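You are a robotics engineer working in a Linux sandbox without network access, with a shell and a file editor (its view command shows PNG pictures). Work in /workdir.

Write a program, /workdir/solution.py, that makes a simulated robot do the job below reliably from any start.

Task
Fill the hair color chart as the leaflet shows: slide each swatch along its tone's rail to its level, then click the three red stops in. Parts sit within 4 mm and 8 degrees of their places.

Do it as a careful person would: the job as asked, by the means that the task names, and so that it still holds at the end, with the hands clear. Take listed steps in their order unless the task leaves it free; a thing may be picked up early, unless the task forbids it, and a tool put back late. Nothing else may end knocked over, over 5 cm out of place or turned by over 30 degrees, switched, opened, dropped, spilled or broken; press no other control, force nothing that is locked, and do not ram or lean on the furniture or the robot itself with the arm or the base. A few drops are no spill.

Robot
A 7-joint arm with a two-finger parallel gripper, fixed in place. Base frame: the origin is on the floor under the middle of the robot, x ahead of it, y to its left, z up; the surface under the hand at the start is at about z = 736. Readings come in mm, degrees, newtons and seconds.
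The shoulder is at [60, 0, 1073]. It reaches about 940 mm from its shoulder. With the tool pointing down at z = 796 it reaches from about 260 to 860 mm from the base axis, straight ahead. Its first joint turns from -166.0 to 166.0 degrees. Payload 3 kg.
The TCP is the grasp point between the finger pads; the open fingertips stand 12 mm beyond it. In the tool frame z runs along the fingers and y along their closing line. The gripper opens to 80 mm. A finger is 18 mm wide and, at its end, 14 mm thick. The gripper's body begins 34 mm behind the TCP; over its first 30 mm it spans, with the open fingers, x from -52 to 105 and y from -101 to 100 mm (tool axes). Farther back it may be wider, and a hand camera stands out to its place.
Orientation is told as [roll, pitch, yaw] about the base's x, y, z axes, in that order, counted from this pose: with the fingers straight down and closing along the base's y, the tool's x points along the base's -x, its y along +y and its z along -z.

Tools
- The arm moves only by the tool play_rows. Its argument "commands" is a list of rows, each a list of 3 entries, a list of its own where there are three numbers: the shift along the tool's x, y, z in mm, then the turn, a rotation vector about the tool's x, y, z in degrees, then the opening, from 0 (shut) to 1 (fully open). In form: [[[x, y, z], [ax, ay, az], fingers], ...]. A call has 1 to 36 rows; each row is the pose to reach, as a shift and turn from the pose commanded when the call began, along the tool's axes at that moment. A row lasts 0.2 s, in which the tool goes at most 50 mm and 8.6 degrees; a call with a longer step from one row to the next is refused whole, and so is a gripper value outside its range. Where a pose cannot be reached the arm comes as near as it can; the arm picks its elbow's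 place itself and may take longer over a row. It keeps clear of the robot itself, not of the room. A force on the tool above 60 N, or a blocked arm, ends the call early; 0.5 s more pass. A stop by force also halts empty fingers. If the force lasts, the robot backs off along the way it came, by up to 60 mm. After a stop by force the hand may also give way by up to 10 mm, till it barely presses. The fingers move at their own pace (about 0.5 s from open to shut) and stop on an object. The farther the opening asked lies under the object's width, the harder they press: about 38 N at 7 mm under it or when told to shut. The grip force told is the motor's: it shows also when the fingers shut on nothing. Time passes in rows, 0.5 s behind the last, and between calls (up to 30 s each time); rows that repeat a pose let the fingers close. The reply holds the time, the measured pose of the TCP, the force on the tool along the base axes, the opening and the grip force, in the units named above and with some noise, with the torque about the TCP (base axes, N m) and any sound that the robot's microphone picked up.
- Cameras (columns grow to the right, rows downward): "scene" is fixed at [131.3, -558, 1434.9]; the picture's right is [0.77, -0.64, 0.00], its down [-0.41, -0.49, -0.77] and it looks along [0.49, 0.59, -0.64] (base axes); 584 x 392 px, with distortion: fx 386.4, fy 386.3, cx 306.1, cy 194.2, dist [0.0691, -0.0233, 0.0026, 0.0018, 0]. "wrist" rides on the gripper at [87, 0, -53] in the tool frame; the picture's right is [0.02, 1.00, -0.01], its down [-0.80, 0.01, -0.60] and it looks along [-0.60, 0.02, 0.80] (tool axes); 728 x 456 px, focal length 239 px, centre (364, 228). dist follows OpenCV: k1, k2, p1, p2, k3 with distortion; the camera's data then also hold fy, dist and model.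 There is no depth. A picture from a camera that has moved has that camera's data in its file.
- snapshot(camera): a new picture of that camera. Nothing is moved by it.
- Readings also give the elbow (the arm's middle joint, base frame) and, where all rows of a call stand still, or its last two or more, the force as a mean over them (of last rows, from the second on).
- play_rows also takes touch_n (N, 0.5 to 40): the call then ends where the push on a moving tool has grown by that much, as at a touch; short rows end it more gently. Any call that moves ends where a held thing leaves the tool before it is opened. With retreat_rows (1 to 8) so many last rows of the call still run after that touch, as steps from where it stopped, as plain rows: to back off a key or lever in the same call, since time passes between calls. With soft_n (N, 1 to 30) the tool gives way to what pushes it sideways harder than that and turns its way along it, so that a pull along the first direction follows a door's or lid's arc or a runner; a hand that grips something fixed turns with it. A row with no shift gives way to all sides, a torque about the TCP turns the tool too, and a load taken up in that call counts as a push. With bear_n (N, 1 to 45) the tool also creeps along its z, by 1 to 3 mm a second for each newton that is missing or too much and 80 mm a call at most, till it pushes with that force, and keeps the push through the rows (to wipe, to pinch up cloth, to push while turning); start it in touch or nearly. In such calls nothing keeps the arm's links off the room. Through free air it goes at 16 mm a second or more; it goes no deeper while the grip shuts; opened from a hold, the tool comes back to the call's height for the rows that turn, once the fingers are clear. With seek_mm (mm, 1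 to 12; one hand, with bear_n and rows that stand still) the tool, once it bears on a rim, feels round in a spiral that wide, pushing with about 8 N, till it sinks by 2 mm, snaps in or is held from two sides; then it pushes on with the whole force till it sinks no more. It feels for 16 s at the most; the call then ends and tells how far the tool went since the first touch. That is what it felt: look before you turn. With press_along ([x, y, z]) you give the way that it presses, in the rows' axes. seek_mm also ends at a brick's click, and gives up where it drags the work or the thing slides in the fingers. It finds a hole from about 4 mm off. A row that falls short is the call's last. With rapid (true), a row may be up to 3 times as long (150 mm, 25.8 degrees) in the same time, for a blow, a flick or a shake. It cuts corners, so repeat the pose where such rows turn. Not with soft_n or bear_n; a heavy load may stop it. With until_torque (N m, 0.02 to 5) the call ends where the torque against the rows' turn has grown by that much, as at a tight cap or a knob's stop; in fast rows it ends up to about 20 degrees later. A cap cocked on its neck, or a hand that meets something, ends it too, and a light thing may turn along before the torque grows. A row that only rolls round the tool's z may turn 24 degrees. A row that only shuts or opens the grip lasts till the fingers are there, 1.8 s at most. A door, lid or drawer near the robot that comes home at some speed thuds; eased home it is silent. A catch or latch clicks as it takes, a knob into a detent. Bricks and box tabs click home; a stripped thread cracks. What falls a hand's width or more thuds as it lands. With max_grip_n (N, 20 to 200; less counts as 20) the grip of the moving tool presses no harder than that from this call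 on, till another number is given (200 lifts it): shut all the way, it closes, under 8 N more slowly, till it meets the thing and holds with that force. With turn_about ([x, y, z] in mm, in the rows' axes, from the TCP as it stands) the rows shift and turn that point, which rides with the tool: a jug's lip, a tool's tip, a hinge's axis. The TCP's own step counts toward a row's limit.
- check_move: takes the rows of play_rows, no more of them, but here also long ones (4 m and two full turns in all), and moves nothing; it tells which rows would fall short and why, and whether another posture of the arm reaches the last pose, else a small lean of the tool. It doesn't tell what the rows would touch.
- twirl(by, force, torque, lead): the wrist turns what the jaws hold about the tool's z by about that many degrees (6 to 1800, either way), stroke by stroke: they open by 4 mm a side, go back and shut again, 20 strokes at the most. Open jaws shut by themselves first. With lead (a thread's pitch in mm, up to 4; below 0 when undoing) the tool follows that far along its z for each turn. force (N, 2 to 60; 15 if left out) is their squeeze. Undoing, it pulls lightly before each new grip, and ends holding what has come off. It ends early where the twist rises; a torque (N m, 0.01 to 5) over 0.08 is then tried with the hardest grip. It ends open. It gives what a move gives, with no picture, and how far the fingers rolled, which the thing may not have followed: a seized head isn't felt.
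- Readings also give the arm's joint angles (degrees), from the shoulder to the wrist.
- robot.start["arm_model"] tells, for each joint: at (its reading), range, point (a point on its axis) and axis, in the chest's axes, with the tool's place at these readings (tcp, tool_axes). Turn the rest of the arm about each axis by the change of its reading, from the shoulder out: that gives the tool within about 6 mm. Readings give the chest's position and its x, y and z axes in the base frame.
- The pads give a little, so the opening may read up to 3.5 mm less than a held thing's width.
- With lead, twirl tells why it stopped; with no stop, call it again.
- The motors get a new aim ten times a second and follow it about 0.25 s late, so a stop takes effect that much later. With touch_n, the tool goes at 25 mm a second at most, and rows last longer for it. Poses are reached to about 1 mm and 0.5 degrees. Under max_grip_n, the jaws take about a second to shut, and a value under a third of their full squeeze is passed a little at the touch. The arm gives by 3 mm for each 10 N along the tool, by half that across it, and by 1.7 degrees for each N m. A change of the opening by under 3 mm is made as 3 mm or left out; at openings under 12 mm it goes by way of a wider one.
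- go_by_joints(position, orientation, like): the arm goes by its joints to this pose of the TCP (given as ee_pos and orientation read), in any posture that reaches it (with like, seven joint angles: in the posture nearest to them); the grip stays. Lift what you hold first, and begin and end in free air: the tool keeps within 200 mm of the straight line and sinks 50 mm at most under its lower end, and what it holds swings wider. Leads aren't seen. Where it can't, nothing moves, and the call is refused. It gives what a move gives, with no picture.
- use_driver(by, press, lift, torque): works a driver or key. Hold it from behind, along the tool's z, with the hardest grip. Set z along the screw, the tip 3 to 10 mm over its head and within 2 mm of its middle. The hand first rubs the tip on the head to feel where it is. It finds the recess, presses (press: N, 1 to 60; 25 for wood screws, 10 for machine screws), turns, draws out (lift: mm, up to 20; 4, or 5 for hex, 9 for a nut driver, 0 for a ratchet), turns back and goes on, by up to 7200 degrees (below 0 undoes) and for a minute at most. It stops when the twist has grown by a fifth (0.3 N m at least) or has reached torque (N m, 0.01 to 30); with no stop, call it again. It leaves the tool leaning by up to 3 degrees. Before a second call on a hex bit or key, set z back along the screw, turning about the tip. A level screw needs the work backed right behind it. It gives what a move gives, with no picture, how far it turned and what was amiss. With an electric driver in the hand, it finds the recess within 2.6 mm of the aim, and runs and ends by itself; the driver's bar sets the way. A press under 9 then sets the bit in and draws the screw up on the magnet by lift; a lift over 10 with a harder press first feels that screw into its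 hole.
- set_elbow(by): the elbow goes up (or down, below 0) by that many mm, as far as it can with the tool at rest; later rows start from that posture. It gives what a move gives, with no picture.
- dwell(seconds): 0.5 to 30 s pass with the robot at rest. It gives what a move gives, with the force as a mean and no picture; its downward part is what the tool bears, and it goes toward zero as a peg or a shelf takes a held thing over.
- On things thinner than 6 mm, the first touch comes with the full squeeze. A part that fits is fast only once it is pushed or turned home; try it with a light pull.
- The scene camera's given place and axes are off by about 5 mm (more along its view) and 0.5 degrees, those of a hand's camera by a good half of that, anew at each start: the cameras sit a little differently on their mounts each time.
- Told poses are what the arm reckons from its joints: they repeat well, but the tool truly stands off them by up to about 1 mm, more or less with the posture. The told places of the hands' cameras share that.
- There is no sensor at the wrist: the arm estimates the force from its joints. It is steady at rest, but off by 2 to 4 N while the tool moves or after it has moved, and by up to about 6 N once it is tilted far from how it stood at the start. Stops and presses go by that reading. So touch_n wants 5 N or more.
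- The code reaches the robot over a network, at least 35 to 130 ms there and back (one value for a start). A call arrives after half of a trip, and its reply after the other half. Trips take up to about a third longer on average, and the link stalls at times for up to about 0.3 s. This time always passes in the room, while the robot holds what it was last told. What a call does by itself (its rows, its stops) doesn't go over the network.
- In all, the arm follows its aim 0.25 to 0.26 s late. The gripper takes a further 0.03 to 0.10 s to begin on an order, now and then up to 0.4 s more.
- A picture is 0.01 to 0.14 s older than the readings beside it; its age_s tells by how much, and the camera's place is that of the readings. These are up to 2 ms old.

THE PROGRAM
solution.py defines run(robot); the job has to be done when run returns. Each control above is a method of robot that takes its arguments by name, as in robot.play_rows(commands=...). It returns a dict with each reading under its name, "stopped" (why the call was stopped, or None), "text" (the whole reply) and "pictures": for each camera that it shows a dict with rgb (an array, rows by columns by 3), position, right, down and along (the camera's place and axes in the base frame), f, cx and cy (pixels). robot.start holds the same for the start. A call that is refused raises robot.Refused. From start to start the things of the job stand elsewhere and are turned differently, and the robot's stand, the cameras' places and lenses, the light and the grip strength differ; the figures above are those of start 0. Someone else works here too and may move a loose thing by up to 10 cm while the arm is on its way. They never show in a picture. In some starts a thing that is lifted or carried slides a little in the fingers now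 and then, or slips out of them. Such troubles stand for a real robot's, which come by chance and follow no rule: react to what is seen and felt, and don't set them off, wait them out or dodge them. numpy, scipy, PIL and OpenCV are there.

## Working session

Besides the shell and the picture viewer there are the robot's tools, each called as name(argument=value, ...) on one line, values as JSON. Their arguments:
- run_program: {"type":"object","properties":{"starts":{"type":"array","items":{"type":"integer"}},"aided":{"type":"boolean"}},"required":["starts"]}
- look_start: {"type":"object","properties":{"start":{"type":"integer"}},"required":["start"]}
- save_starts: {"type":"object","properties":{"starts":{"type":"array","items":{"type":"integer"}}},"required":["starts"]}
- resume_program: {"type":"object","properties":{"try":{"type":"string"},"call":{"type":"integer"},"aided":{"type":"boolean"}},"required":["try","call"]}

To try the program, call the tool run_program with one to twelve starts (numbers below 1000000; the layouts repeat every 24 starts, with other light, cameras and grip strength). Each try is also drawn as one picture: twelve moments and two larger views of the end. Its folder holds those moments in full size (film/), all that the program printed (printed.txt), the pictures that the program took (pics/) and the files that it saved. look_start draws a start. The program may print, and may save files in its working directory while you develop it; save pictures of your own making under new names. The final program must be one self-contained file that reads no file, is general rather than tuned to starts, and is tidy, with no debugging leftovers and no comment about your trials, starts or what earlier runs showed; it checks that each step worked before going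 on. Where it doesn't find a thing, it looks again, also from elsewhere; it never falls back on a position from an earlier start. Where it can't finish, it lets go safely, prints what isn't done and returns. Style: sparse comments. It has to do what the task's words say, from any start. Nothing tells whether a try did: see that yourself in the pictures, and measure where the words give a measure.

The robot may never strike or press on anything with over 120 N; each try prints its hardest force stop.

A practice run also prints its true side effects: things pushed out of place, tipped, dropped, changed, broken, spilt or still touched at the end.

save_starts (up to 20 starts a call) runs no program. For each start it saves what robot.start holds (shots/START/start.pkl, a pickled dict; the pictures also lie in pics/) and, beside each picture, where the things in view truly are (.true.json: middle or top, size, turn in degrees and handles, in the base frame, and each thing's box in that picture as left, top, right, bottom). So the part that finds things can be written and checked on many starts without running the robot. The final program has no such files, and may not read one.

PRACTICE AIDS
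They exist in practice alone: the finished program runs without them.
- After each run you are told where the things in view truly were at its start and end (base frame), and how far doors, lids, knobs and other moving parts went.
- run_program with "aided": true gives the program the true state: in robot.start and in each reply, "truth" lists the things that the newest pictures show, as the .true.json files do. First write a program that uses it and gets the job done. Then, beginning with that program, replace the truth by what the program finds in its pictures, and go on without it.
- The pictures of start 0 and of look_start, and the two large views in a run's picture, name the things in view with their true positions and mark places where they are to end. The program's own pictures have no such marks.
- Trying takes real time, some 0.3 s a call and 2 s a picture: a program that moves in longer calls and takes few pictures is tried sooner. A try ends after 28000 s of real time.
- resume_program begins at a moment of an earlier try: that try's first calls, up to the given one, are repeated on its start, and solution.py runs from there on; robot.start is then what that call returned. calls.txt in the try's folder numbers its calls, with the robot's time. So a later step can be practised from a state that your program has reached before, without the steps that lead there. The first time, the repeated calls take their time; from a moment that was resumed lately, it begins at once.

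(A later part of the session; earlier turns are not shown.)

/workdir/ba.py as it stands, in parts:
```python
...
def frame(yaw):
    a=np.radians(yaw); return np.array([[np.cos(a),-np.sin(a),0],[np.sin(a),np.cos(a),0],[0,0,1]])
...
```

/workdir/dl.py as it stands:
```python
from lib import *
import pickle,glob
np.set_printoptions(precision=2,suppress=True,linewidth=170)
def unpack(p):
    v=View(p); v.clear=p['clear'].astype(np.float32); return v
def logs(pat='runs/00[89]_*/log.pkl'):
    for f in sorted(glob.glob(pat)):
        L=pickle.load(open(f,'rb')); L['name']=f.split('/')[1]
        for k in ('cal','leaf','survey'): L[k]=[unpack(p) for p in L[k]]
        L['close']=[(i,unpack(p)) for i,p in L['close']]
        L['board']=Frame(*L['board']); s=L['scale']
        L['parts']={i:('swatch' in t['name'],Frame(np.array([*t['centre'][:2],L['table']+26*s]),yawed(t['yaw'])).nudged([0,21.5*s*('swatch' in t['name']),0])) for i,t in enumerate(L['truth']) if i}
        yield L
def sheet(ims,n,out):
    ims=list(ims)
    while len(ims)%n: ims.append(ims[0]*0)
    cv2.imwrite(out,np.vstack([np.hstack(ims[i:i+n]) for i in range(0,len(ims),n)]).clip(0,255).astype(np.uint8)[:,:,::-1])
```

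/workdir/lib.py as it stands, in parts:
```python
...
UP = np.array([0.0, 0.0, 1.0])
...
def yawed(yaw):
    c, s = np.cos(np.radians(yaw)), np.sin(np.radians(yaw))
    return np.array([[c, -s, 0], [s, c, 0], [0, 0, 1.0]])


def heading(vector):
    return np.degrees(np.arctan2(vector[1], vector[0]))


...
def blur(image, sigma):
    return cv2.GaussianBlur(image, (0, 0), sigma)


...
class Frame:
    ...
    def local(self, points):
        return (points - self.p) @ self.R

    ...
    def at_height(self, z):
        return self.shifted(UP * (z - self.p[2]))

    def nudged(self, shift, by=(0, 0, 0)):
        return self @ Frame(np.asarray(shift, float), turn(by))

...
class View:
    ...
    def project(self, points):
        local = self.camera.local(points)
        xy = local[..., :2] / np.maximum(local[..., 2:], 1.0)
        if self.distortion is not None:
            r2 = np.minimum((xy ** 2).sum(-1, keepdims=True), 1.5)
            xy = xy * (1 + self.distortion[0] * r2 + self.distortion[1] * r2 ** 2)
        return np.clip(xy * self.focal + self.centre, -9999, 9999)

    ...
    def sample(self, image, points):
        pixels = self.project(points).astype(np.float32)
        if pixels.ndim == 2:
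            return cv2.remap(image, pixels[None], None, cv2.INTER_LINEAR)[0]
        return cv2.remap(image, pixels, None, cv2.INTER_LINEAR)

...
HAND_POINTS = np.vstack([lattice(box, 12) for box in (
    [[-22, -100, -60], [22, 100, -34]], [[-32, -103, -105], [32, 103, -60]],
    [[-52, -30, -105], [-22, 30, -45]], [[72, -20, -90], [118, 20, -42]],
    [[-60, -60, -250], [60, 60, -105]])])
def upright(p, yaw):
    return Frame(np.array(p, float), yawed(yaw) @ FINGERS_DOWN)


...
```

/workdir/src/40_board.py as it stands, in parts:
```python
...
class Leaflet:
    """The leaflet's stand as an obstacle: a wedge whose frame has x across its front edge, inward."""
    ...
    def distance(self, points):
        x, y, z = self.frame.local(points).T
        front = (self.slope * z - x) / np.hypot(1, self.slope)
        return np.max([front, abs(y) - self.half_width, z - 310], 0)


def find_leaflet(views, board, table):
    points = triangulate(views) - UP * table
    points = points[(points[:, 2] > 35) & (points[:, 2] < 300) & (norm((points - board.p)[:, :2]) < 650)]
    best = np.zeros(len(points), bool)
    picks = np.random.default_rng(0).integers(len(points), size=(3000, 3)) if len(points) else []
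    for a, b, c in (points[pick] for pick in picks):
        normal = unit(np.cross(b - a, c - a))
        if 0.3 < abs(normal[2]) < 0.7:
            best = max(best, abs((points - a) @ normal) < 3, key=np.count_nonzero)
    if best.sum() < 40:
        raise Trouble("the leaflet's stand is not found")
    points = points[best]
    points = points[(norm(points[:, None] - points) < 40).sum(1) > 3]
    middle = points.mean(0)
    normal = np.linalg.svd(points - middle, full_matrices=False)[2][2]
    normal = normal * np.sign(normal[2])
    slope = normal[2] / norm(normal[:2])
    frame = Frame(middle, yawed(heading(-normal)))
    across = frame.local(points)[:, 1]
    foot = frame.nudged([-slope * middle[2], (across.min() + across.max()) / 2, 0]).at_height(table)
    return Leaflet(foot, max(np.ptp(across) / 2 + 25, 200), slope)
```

```bash
cd /workdir; python3 - <<'EOF'
p='src/40_board.py'; s=open(p).read()
i=s.index("    frame = Frame(middle, yawed(heading(-normal)))")
s=s[:i]+'''    foot = Frame(middle, yawed(heading(-normal))).nudged([-slope * middle[2], 0, 0]).at_height(table)
    across = foot.local(points)[:, 1]
    view = min(views, key=lambda view: abs(foot.local(view.camera.p)[1]))
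    paleness = view.rgb.min(2) / (view.rgb.max(2) + 10)
    edges = []
    for side, last in ((-1, across.min()), (1, across.max())):
        y, z = np.meshgrid(last + side * np.arange(-30.0, 70), np.arange(10.0, 80, 2))
        strip = blur(view.sample(paleness, foot(np.stack([slope * z, y, z], -1))), 1.5)
        fall = np.median(strip[:, :-6] - strip[:, 6:], 0)[15:]
        edges.append(y[0, 18 + fall.argmax()] if fall.max() > 0.08 else last + side * 35)
    return Leaflet(foot.nudged([0, np.mean(edges), 0]), np.ptp(edges) / 2 + 2, slope)


'''
open(p,'w').write(s)
EOF
cat src/[1-5]0_*.py > lib.py; cat > t4.py <<'EOF'
from dl import *
ims=[]
for L in logs():
    s=L['scale']; B=L['board']; leaf=find_leaflet(L['leaf'],B,L['table'])
    c=[min(leaf.distance(upright(B(np.array([x,y,26])*s)+UP,B.yaw+a)(HAND_POINTS)).min() for x in (-52,77) for y in (85,-61)) for a in (0,180)]
    print(L['name'],round(leaf.half_width),np.round(c))
    v=L['leaf'][1]; im=v.rgb.copy(); h=leaf.half_width
    cv2.polylines(im,[v.project(leaf.frame([[0,-h,0],[0,h,0],[leaf.slope*310,h,310],[leaf.slope*310,-h,310]])).round().astype(np.int32)],True,(255,0,0)); ims.append(im[::-1,::-1][130:370,180:550])
sheet(ims,5,'v/a.png')
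EOF
python3 t4.py
```

```text
008_start23 223 [40. 40.]
008_start4 224 [17. 17.]
009_start10 216 [13. 13.]
009_start16 226 [5. 5.]
009_start18 219 [61.  2.]
009_start19 202 [18. 18.]
009_start2 202 [11. 11.]
009_start22 227 [10. 10.]
009_start5 207 [14. 14.]
009_start7 201 [27. 27.]
```

View /workdir/v/a.png

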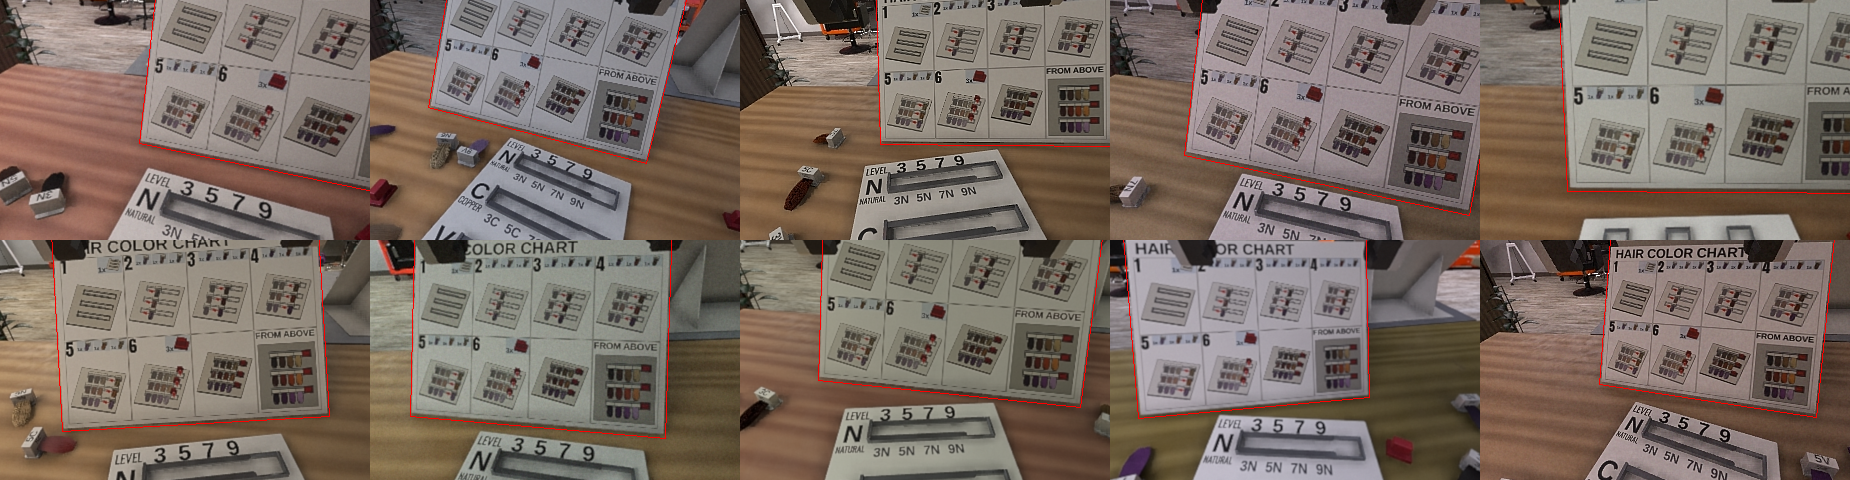

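```bash
cd /workdir && ls && cat src/10_base.py src/20_view.py
```

```text
ba.pkl
ba.py
ba2.py
ba3.py
ba4.py
dl.py
gl.py
gl2.py
lay.py
lib.py
mont.py
orthoboard.npy
pics
runs
shots
solution.py
src
start0
t1.py
t2.py
t3.py
t4.py
tl.py
v
"""Fills the hair color chart: twelve swatches slid along their rails, then three stops clicked in.

Lengths are in mm and angles in degrees. The sizes of the chart and its parts are nominal:
they are multiplied by a scale that is measured on the board.
"""
import copy
import itertools
from dataclasses import dataclass
from functools import lru_cache

import cv2
import numpy as np
from scipy import ndimage
from scipy.optimize import least_squares, minimize
from scipy.spatial.transform import Rotation

UP = np.array([0.0, 0.0, 1.0])
TABLE_GUESS = 740.0

LEVELS, TONES = "3579", "NCV"
LABELS = [level + tone for level in LEVELS for tone in TONES]
STOP = "stop"

# Board frame: origin in the middle of the printed face, x along the rails toward their pockets.
BOARD_HALF, BOARD_THICKNESS = (114.5, 129.5), 12.0
RAIL_Y = {"N": 85.0, "C": 12.0, "V": -61.0}
LEVEL_X = {"3": -52.0, "5": -20.0, "7": 12.0, "9": 44.0}
POCKET_X = 77.4

# Part frame: origin in the middle of the top face, x along it, a swatch's hair toward -y.
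# Boxes are given by two opposite corners; the first box is the one that is gripped.
PART_HEIGHT = 26.0
SWATCH_BOXES = np.array([[[-15.8, -6.2, -22], [15.8, 6.2, 0]],
                         [[-15.5, -11, -26], [15.5, 11, -22]],
                         [[-12, -54, -23], [12, -6.2, -13.5]]])
STOP_BOXES = np.array([[[-12.0, -6, -18], [12, 6, 0]],
                       [[-16, -11, -26], [16, 11, -18]]])

# Outlines of the printed characters, 100 units high, around their middles.
GLYPHS = {
    "3": "-8,50 -15,48 -23,43 -29,36 -33,25 -15,23 -12,30 -4,35 5,35 11,31 13,24 12,16 6,10 -9,9 "
         "-9,-6 3,-6 11,-10 15,-15 15,-26 7,-33 -3,-34 -12,-29 -16,-21 -35,-23 -30,-37 -20,-46 "
         "-8,-50 9,-50 25,-42 33,-30 35,-20 31,-9 25,-3 13,2 22,6 28,12 32,21 31,30 27,40 16,48 9,50",
    "5": "-29,50 -32,-6 -14,-5 -6,1 4,1 13,-5 15,-12 15,-23 12,-29 4,-34 -8,-33 -13,-29 -17,-22 "
         "-35,-24 -29,-38 -24,-43 -13,-48 -4,-50 6,-49 17,-46 26,-40 33,-28 35,-11 32,-1 25,9 13,15 "
         "-2,16 -14,11 -12,35 29,35 29,50",
    "7": "-34,50 -34,34 15,34 -4,4 -13,-16 -17,-29 -19,-50 1,-50 2,-31 6,-18 16,6 34,34 34,50",
    "9": "-7,50 -22,45 -29,36 -33,27 -33,8 -28,-3 -22,-9 -15,-13 2,-13 16,-5 13,-22 7,-31 -1,-34 "
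         "-9,-33 -15,-25 -32,-27 -27,-39 -18,-47 -6,-50 4,-49 18,-43 28,-29 33,-12 34,2 33,16 28,34 "
         "19,44 9,49 | -3,35 7,33 13,22 13,9 8,3 3,0 -4,0 -12,5 -15,14 -15,22 -13,28 -8,34",
    "N": "-43,50 -43,-50 -24,-50 -25,26 19,-50 43,-50 43,50 24,50 25,-26 -19,50",
    "C": "-13,48 -30,40 -41,25 -46,4 -43,-20 -34,-36 -19,-46 -3,-50 9,-50 21,-47 36,-38 46,-23 29,-16 "
         "23,-26 14,-33 -1,-34 -12,-31 -18,-26 -23,-16 -26,-4 -26,6 -20,23 -15,29 -5,34 9,34 22,27 "
         "28,18 45,23 36,38 21,47 6,50",
    "V": "47,50 26,50 0,-32 -26,50 -47,50 -10,-50 10,-50",
}


class Trouble(Exception):
    """A step did not work out."""


def turn(vector):
    return Rotation.from_rotvec(np.asarray(vector, float), degrees=True).as_matrix()


def rotvec(matrix):
    return Rotation.from_matrix(matrix).as_rotvec(degrees=True)


def yawed(yaw):
    c, s = np.cos(np.radians(yaw)), np.sin(np.radians(yaw))
    return np.array([[c, -s, 0], [s, c, 0], [0, 0, 1.0]])


def heading(vector):
    return np.degrees(np.arctan2(vector[1], vector[0]))


def wrap(angle, middle=0.0):
    return (angle - middle + 180) % 360 - 180 + middle


def norm(vector):
    return np.linalg.norm(vector, axis=-1)


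def unit(vector):
    return vector / np.maximum(norm(vector), 1e-9)[..., None]


def corners(box):
    return np.array(list(itertools.product(*np.transpose(box))), float)


def lattice(box, step):
    """Points all over a box's surface."""
    low, high = np.array(box, float)
    ticks = [np.linspace(a, b, int(np.ceil((b - a) / step)) + 1) for a, b in zip(low, high)]
    points = np.stack(np.meshgrid(*ticks), -1).reshape(-1, 3)
    return points[((points == low) | (points == high)).any(1)]


def box_distance(points, box):
    """Distance of points from a box, negative inside it."""
    out = np.maximum(box[0] - points, points - box[1])
    return norm(np.maximum(out, 0)) + np.minimum(out.max(-1), 0)


def raster(half_x, half_y, pitch):
    """Points of the xy plane, laid out as the pixels of a picture seen from above."""
    nx, ny = int(round(half_x / pitch)), int(round(half_y / pitch))
    x, y = np.meshgrid(np.arange(-nx, nx + 1), np.arange(ny, -ny - 1, -1))
    return np.stack([x, y, 0 * x], -1) * float(pitch)


def standardized(values):
    return unit(values - values.mean(-1, keepdims=True))


def blur(image, sigma):
    return cv2.GaussianBlur(image, (0, 0), sigma)


@dataclass
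class Frame:
    p: np.ndarray
    R: np.ndarray

    def __call__(self, points):
        return np.asarray(points, float) @ self.R.T + self.p

    def __matmul__(self, other):
        return Frame(self(other.p), self.R @ other.R)

    def inverse(self):
        return Frame(-self.p @ self.R, self.R.T)

    def local(self, points):
        return (points - self.p) @ self.R

    def shifted(self, by):
        return Frame(self.p + by, self.R)

    def at_height(self, z):
        return self.shifted(UP * (z - self.p[2]))

    def nudged(self, shift, by=(0, 0, 0)):
        return self @ Frame(np.asarray(shift, float), turn(by))

    @property
    def yaw(self):
        return heading(self.R[:, 0])


def finger_boxes(opening):
    """Pads and flared upper parts of the fingers, in the tool frame."""
    y = opening / 2
    one = [[[-9, y, -7], [9, y + 14, 12]], [[-10, y + 8, -36], [10, y + 28, -9]]]
    return one + [[[a[0], -b[1], a[2]], [b[0], -a[1], b[2]]] for a, b in one]


class View:
    """A picture with the camera that took it."""

    def __init__(self, picture):
        self.rgb = np.asarray(picture["rgb"], np.float32)
        self.gray = self.rgb.mean(2)
        u, _, vt = np.linalg.svd(np.array([picture[axis] for axis in ("right", "down", "along")]).T)
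        self.camera = Frame(np.array(picture["position"], float), u @ vt)
        self.focal = np.array([picture["f"], picture.get("fy", picture["f"])])
        self.centre = np.array([picture["cx"], picture["cy"]]) - 0.5
        self.distortion = picture.get("dist")
        self.clear = np.ones(self.gray.shape, np.float32)

    def corrected(self, fix):
        view = copy.copy(self)
        view.camera = self.camera.nudged(fix[:3], fix[3:])
        return view

    def project(self, points):
        local = self.camera.local(points)
        xy = local[..., :2] / np.maximum(local[..., 2:], 1.0)
        if self.distortion is not None:
            r2 = np.minimum((xy ** 2).sum(-1, keepdims=True), 1.5)
            xy = xy * (1 + self.distortion[0] * r2 + self.distortion[1] * r2 ** 2)
        return np.clip(xy * self.focal + self.centre, -9999, 9999)

    def rays(self, pixels):
        xy = (np.asarray(pixels) - self.centre) / self.focal
        return unit(np.concatenate([xy, np.ones_like(xy[..., :1])], -1) @ self.camera.R.T)

    def on_level(self, pixels, z):
        rays = self.rays(pixels)
        return self.camera.p + rays * (z - self.camera.p[2]) / np.minimum(rays[..., 2:], -1e-3)

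    def sample(self, image, points):
        pixels = self.project(points).astype(np.float32)
        if pixels.ndim == 2:
            return cv2.remap(image, pixels[None], None, cv2.INTER_LINEAR)[0]
        return cv2.remap(image, pixels, None, cv2.INTER_LINEAR)

    def shows(self, points):
        return self.sample(self.clear, np.reshape(points, (-1, 3))).min() > 0.99

    def pixel_size(self, point):
        """The side of a pixel on a level surface at this point."""
        pixels = self.project(point + np.array([[0, 0, 0], [1, 0, 0], [0, 1, 0]]))
        return 1 / np.sqrt(abs(np.linalg.det(pixels[1:] - pixels[0])) + 1e-4)

    def paint(self, image, points, value):
        hull = cv2.convexHull(np.round(self.project(points)).astype(np.int32))
        cv2.fillConvexPoly(image, hull, value)

    def hide_hand(self, tool, opening):
        for box in finger_boxes(opening) + [[[-22, -100, -60], [22, 100, -35]]]:
            self.paint(self.clear, tool(corners(np.array(box) + [[-2], [2]])), 0)
```

```bash
cd /workdir && cat src/30_arm.py src/40_board.py
```

```text
FINGERS_DOWN = np.diag([-1.0, 1.0, -1.0])
HAND_POINTS = np.vstack([lattice(box, 12) for box in (
    [[-22, -100, -60], [22, 100, -34]], [[-32, -103, -105], [32, 103, -60]],
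    [[-52, -30, -105], [-22, 30, -45]], [[72, -20, -90], [118, 20, -42]],
    [[-60, -60, -250], [60, 60, -105]])])


def upright(p, yaw):
    return Frame(np.array(p, float), yawed(yaw) @ FINGERS_DOWN)


def lean_of(tool):
    """The turn that takes straight-down fingers to those of this pose."""
    axis = np.cross(-UP, tool.R[:, 2])
    return unit(axis) * np.degrees(np.arctan2(norm(axis), -tool.R[2, 2]))


class Arm:
    """Moves the tool to poses in the base frame and takes pictures with the hand's camera."""

    def __init__(self, robot):
        self.robot = robot
        self.reading = robot.start
        self.aim = self.tool
        self.opening = self.width
        self.sounds = []
        self.camera_fix = np.zeros(6)
        self.mount = self.tool.inverse() @ View(robot.start["pictures"]["wrist"]).camera
        self.shoulder = np.array(robot.start["chest position"]) + [60, 0, 0]

    @property
    def tool(self):
        tilt = Rotation.from_euler("xyz", self.reading["orientation"], degrees=True).as_matrix()
        return Frame(np.array(self.reading["ee_pos"], float), tilt @ FINGERS_DOWN)

    @property
    def width(self):
        return self.reading["gripper_width"]

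    @property
    def force(self):
        return np.array(self.reading["ft_force"])

    def azimuth(self, p):
        return heading(p - self.shoulder)

    def radius(self, p):
        return norm((p - self.shoulder)[..., :2])

    def polar(self, radius, azimuth, z):
        return self.shoulder * [1, 1, 0] + yawed(azimuth) @ [radius, 0, z]

    def posture(self, tool):
        """The distance from shoulder to wrist and the last joint's angle at this pose, roughly."""
        along = tool.R[:, 2]
        out = tool.p - self.shoulder
        out = unit(out - along * (out @ along))
        stretch = norm(tool.p - 207 * along - 88 * out - self.shoulder)
        return stretch, wrap(-heading([-out @ tool.R[:, 0], -out @ tool.R[:, 1]]), -45)

    def reaches(self, tool, stretch_limit=714):
        stretch, roll = self.posture(tool)
        return 225 < stretch < stretch_limit and -200 < roll < 110

    def path(self, start, goal, step):
        """Poses along a straight way that rounds the base and keeps the wrist within its turn."""
        leans = [lean_of(pose) for pose in (start, goal)]
        spins = [wrap(heading(-turn(-lean) @ pose.R[:, 0]) - self.azimuth(pose.p), 45)
                 + self.azimuth(pose.p) for lean, pose in zip(leans, (start, goal))]
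        nearest = min(self.radius(start.p), self.radius(goal.p), 400)

        def between(t):
            p = start.p + t * (goal.p - start.p)
            p = self.polar(max(self.radius(p), nearest), self.azimuth(p), p[2])
            lean = turn(leans[0] + t * (leans[1] - leans[0]))
            return Frame(p, lean @ yawed(spins[0] + t * (spins[1] - spins[0])) @ FINGERS_DOWN)

        fine = [between(t) for t in np.linspace(0, 1, 11)]
        pace = max(max(norm(b.p - a.p) / step, norm(rotvec(a.R.T @ b.R)) / 7.5)
                   for a, b in zip(fine, fine[1:]))
        count = max(1, int(np.ceil(10 * pace - 1e-6)))
        return [between((k + 1) / count) for k in range(count)]

    def play(self, poses, **options):
        """Runs through the poses; False if the arm stopped early."""
        for first in range(0, len(poses), 36):
            batch = poses[first:first + 36]
            rows = [[self.aim.local(pose.p).tolist(), rotvec(self.aim.R.T @ pose.R).tolist(),
                     float(np.clip(self.opening / 80, 0, 1))] for pose in batch]
            self.reading = self.robot.play_rows(commands=rows, **options)
            if self.reading.get("heard"):
                self.sounds.append(str(self.reading["heard"]))
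            if self.reading["stopped"]:
                self.aim = self.tool
                return False
            self.aim = batch[-1]
        return True

    def move(self, goal, step=40, **options):
        return self.play(self.path(self.aim, goal, step), **options)

    def fly(self, goals, step=40):
        """A move through free air, after which the aim is squared with the readings."""
        stops = [self.aim] + list(goals)
        poses = [pose for a, b in zip(stops, stops[1:]) for pose in self.path(a, b, step)]
        if not self.play(poses + poses[-1:]):
            raise Trouble("the arm was stopped on its way")
        twist = rotvec(self.aim.R.T @ self.tool.R)
        arrived = norm(self.tool.p - self.aim.p) < 4 and norm(twist) < 2
        self.aim = Frame(self.tool.p, self.aim.R @ turn(twist * (0.25 if arrived else 1)))
        return arrived

    def grip(self, opening):
        self.opening = opening
        self.play([self.aim] * 4)

    def look(self):
        view = View(self.robot.snapshot(camera="wrist")["pictures"]["wrist"])
        tool = view.camera @ self.mount.inverse()
        view = view.corrected(self.camera_fix)
        view.hide_hand(tool, self.width)
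        return view

    def viewpoint(self, target, yaw, distance, pitch=0.0, off_axis=15.0):
        """The tool's pose from which the camera sees the target clear of the fingers."""
        tool = Frame(np.zeros(3), yawed(yaw) @ turn([0, pitch, 0]) @ FINGERS_DOWN)
        sight = (tool @ self.mount).nudged([0, 0, 0], [off_axis, 0, 0])
        return tool.shifted(target - sight([0, 0, distance]))


def label_glyphs(label, x, y, height):
    """Places a level's digit and a tone's letter side by side: (character, x, y, height) for each."""
    digit_x, letter_x = {"N": (-0.545, 0.399), "C": (-0.532, 0.405), "V": (-0.481, 0.407)}[label[1]]
    digit_size = {"3": 1.02, "5": 1.01, "7": 0.995, "9": 1.02}[label[0]]
    letter_size = 1.025 if label[1] == "C" else 1.0
    return ((label[0], x + digit_x * height, y, height * digit_size),
            (label[1], x + letter_x * height, y, height * letter_size))


@lru_cache(maxsize=None)
def ink(glyphs, middle, half, pitch):
    """A picture of printed characters: 0 on the ink and 1 on the paper."""
    rows, columns = raster(*half, pitch).shape[:2]
    fine = int(np.clip(pitch / 0.05, 4, 10))
    image = np.ones((rows * fine, columns * fine), np.uint8)
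    for character, x, y, height in glyphs:
        outlines = [np.array([pair.split(",") for pair in outline.split()], float) * height / 100
                    for outline in GLYPHS[character].split("|")]
        pixels = [((outline + [x, y] - middle) * [1, -1] / pitch + [columns / 2, rows / 2]) * fine
                  for outline in outlines]
        cv2.fillPoly(image, [np.floor(outline).astype(np.int32) for outline in pixels], 0)
    return cv2.resize(image.astype(np.float32), (columns, rows), interpolation=cv2.INTER_AREA)


def board_marks():
    """The print on the board, by name: its characters, its middle and its half size."""
    marks = {}
    for label in LABELS:
        middle = (LEVEL_X[label[0]], RAIL_Y[label[1]] - 26.93)
        height = {"N": 11.4, "C": 11.5, "V": 11.96}[label[1]]
        marks[label] = (label_glyphs(label, *middle, height), middle, (13, 7.5))
    for level, x in zip(LEVELS, (-52.65, -20.3, 11.75, 43.7)):
        marks[level] = (((level, x, 115.2, 21.6),), (x, 116.5), (10, 11))
    for tone, x in zip(TONES, (-94.0, -93.6, -93.75)):
        marks[tone] = (((tone, x, RAIL_Y[tone] + 1, 25.4),), (-98, RAIL_Y[tone] + 1), (11, 14.5))
    return marks


MARKS = board_marks()


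def best_match(image, template):
    """The best correlation, and its offset from the middle in pixels (right, up)."""
    image = image.copy()
    image[::2, ::2] += 1  # keeps the correlation defined where the picture is blank
    scores = cv2.matchTemplate(image, template, cv2.TM_CCOEFF_NORMED)
    _, best, _, (x, y) = cv2.minMaxLoc(scores)
    if not (0 < x < scores.shape[1] - 1 and 0 < y < scores.shape[0] - 1):
        return 0.0, np.zeros(3)
    dx, dy = [0.5 * (a - c) / min(a - 2 * b + c, -1e-9)
              for a, b, c in (scores[y, x - 1:x + 2], scores[y - 1:y + 2, x])]
    return best, np.array([x + dx - (scores.shape[1] - 1) / 2, (scores.shape[0] - 1) / 2 - y - dy, 0])


def board_sketch(pitch):
    half = (BOARD_HALF[0] + 14, BOARD_HALF[1] + 14)
    image = ink(sum((mark[0] for mark in MARKS.values()), ()), (0, 0), half, 1.0).copy()
    x, y, _ = np.moveaxis(raster(*half, 1.0), -1, 0)
    for rail in RAIL_Y.values():
        off = abs(y - rail)
        hollow = (x > -66) & (x < 94) & (off < np.where(x > 61, 11.5, 7))
        image[(x > -74) & (x < 99) & (off < 15) & ~hollow] = 0.45
        image[(abs(x + 94) < 17) & (abs(y - rail + 22) < 5)] = 0.7
    image[(abs(x) > BOARD_HALF[0]) | (abs(y) > BOARD_HALF[1])] = 0.45
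    points = raster(half[0] - pitch, half[1] - pitch, pitch)
    pixels = (points[..., :2] * [1, -1] + [x.max(), y.max()]).astype(np.float32)
    return cv2.remap(blur(image, pitch / 2), pixels, None, cv2.INTER_LINEAR), points


def spot_board(view, around, reach, scales=(0.94, 1.0, 1.06)):
    """Searches a picture for the board's overall look: gives a score, its frame and its scale."""
    def detail(image):
        return blur(image, 0.8) - 0.8 * blur(image, 4)

    pitch = 4.0
    sketch, points = board_sketch(pitch)
    sketch = detail(sketch)
    whiteness = blur(view.rgb.min(2), max(0.5, 1.5 / view.pixel_size(around)))
    field = raster(reach + 150, reach + 150, pitch)
    found = []
    for scale, yaw in itertools.product(scales, range(0, 360, 6)):
        frame = Frame(around, yawed(yaw))
        score, offset = best_match(detail(view.sample(whiteness, frame(field * scale))), sketch)
        found.append((score, *frame(offset * pitch * scale)[:2], yaw, 100 * scale))

    def placed(x):
        return Frame(np.array([x[0], x[1], around[2]]), yawed(x[2]))

    def mismatch(x):
        seen = detail(view.sample(whiteness, placed(x)(points * x[3] / 100)))
        return -standardized(seen.ravel()) @ standardized(sketch.ravel())

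    x, cost = descend(mismatch, max(found)[1:], [2, 2, 2, 2])
    return -cost, placed(x), x[3] / 100


def descend(cost, start, steps, tolerance=0.03):
    simplex = np.array(start, float) + np.vstack([np.zeros(len(steps)), np.diag(steps)])
    fit = minimize(cost, simplex[0], method="Nelder-Mead",
                   options={"initial_simplex": simplex, "xatol": tolerance, "fatol": 1e-3, "maxfev": 400})
    return fit.x, fit.fun


def find_marks(view, board, scale, slack, names=tuple(MARKS)):
    """Finds print near where it is expected: gives its places on the board and in the picture."""
    pitch = 0.5
    places, pixels = [], []
    for glyphs, middle, half in (MARKS[name] for name in names):
        place = np.array([*middle, 0.0])
        if not view.shows(board((place + raster(*half, 4)) * scale)):
            continue
        softness = 0.6 * view.pixel_size(board(place * scale)) / pitch
        window = board((place + raster(half[0] + slack, half[1] + slack, pitch)) * scale)
        score, offset = best_match(view.sample(view.gray, window),
                                   blur(ink(glyphs, middle, half, pitch), softness))
        if score > 0.82:
            places.append(place)
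            pixels.append(view.project(board((place + offset * pitch) * scale)))
    return np.reshape(places, (-1, 3)), np.reshape(pixels, (-1, 2))


def calibrate(views, board, scale):
    """Fits the board's frame and scale together with the error in the hand camera's told place."""
    fix = np.zeros(6)
    fix_spread, arm_spread = np.repeat([4.0, 0.4], 3), np.repeat([0.3, 0.05], 3)
    for slack in (12, 4):
        seen = [(view, *find_marks(view.corrected(fix), board, scale, slack)) for view in views]
        seen = [sight for sight in seen if len(sight[1]) >= 5]
        if len(seen) < 4:
            raise Trouble("the board's print is not readable")

        def errors(x):
            frame = Frame(x[6:9], yawed(x[9]))
            wobbles = x[11:].reshape(-1, 6)
            misses = [view.corrected(x[:6] + wobble).project(frame(places * x[10])) - pixels
                      for (view, places, pixels), wobble in zip(seen, wobbles)]
            return np.concatenate([np.vstack(misses).ravel() / 0.2, x[:6] / fix_spread,
                                   (wobbles / arm_spread).ravel()])

        start = np.concatenate([fix, board.p, [board.yaw, scale], np.zeros(6 * len(seen))])
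        x = least_squares(errors, start, loss="soft_l1", f_scale=2, x_scale="jac", max_nfev=60).x
        fix, board, scale = x[:6], Frame(x[6:9], yawed(x[9])), x[10]
        if slack == 4 and np.median(abs(errors(x))) > 2:
            raise Trouble("the pictures of the board disagree")
    return fix, board, scale


def triangulate(views):
    """Points in space of the features that pairs of pictures share."""
    sift, matcher = cv2.SIFT_create(contrastThreshold=0.02), cv2.BFMatcher()
    features = []
    for view in views:
        keys, codes = sift.detectAndCompute(view.gray.astype(np.uint8), view.clear.astype(np.uint8))
        if len(keys) > 1:
            features.append((view.camera.p, view.rays([key.pt for key in keys]), codes))
    points = []
    for (pa, rays_a, codes_a), (pb, rays_b, codes_b) in itertools.combinations(features, 2):
        for best, second in matcher.knnMatch(codes_a, codes_b, 2):
            a, b = rays_a[best.queryIdx], rays_b[best.trainIdx]
            if best.distance < 0.8 * second.distance and a @ b < 0.99:
                ta, tb = np.linalg.solve([[1, -a @ b], [a @ b, -1]], [a @ (pb - pa), b @ (pb - pa)])
                if min(ta, tb) > 100 and norm(pa + ta * a - pb - tb * b) < 2:
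                    points.append(pa + ta * a)
    return np.reshape(points, (-1, 3))


@dataclass
class Leaflet:
    """The leaflet's stand as an obstacle: a wedge whose frame has x across its front edge, inward."""
    frame: Frame
    half_width: float
    slope: float

    def distance(self, points):
        x, y, z = self.frame.local(points).T
        front = (self.slope * z - x) / np.hypot(1, self.slope)
        return np.max([front, abs(y) - self.half_width, z - 310], 0)


def find_leaflet(views, board, table):
    points = triangulate(views) - UP * table
    points = points[(points[:, 2] > 35) & (points[:, 2] < 300) & (norm((points - board.p)[:, :2]) < 650)]
    best = np.zeros(len(points), bool)
    picks = np.random.default_rng(0).integers(len(points), size=(3000, 3)) if len(points) else []
    for a, b, c in (points[pick] for pick in picks):
        normal = unit(np.cross(b - a, c - a))
        if 0.3 < abs(normal[2]) < 0.7:
            best = max(best, abs((points - a) @ normal) < 3, key=np.count_nonzero)
    if best.sum() < 40:
        raise Trouble("the leaflet's stand is not found")
    points = points[best]
    points = points[(norm(points[:, None] - points) < 40).sum(1) > 3]
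    middle = points.mean(0)
    normal = np.linalg.svd(points - middle, full_matrices=False)[2][2]
    normal = normal * np.sign(normal[2])
    slope = normal[2] / norm(normal[:2])
    foot = Frame(middle, yawed(heading(-normal))).nudged([-slope * middle[2], 0, 0]).at_height(table)
    across = foot.local(points)[:, 1]
    view = min(views, key=lambda view: abs(foot.local(view.camera.p)[1]))
    paleness = view.rgb.min(2) / (view.rgb.max(2) + 10)
    edges = []
    for side, last in ((-1, across.min()), (1, across.max())):
        y, z = np.meshgrid(last + side * np.arange(-30.0, 70), np.arange(10.0, 80, 2))
        strip = blur(view.sample(paleness, foot(np.stack([slope * z, y, z], -1))), 1.5)
        fall = np.median(strip[:, :-6] - strip[:, 6:], 0)[15:]
        edges.append(y[0, 18 + fall.argmax()] if fall.max() > 0.08 else last + side * 35)
    return Leaflet(foot.nudged([0, np.mean(edges), 0]), np.ptp(edges) / 2 + 2, slope)
```

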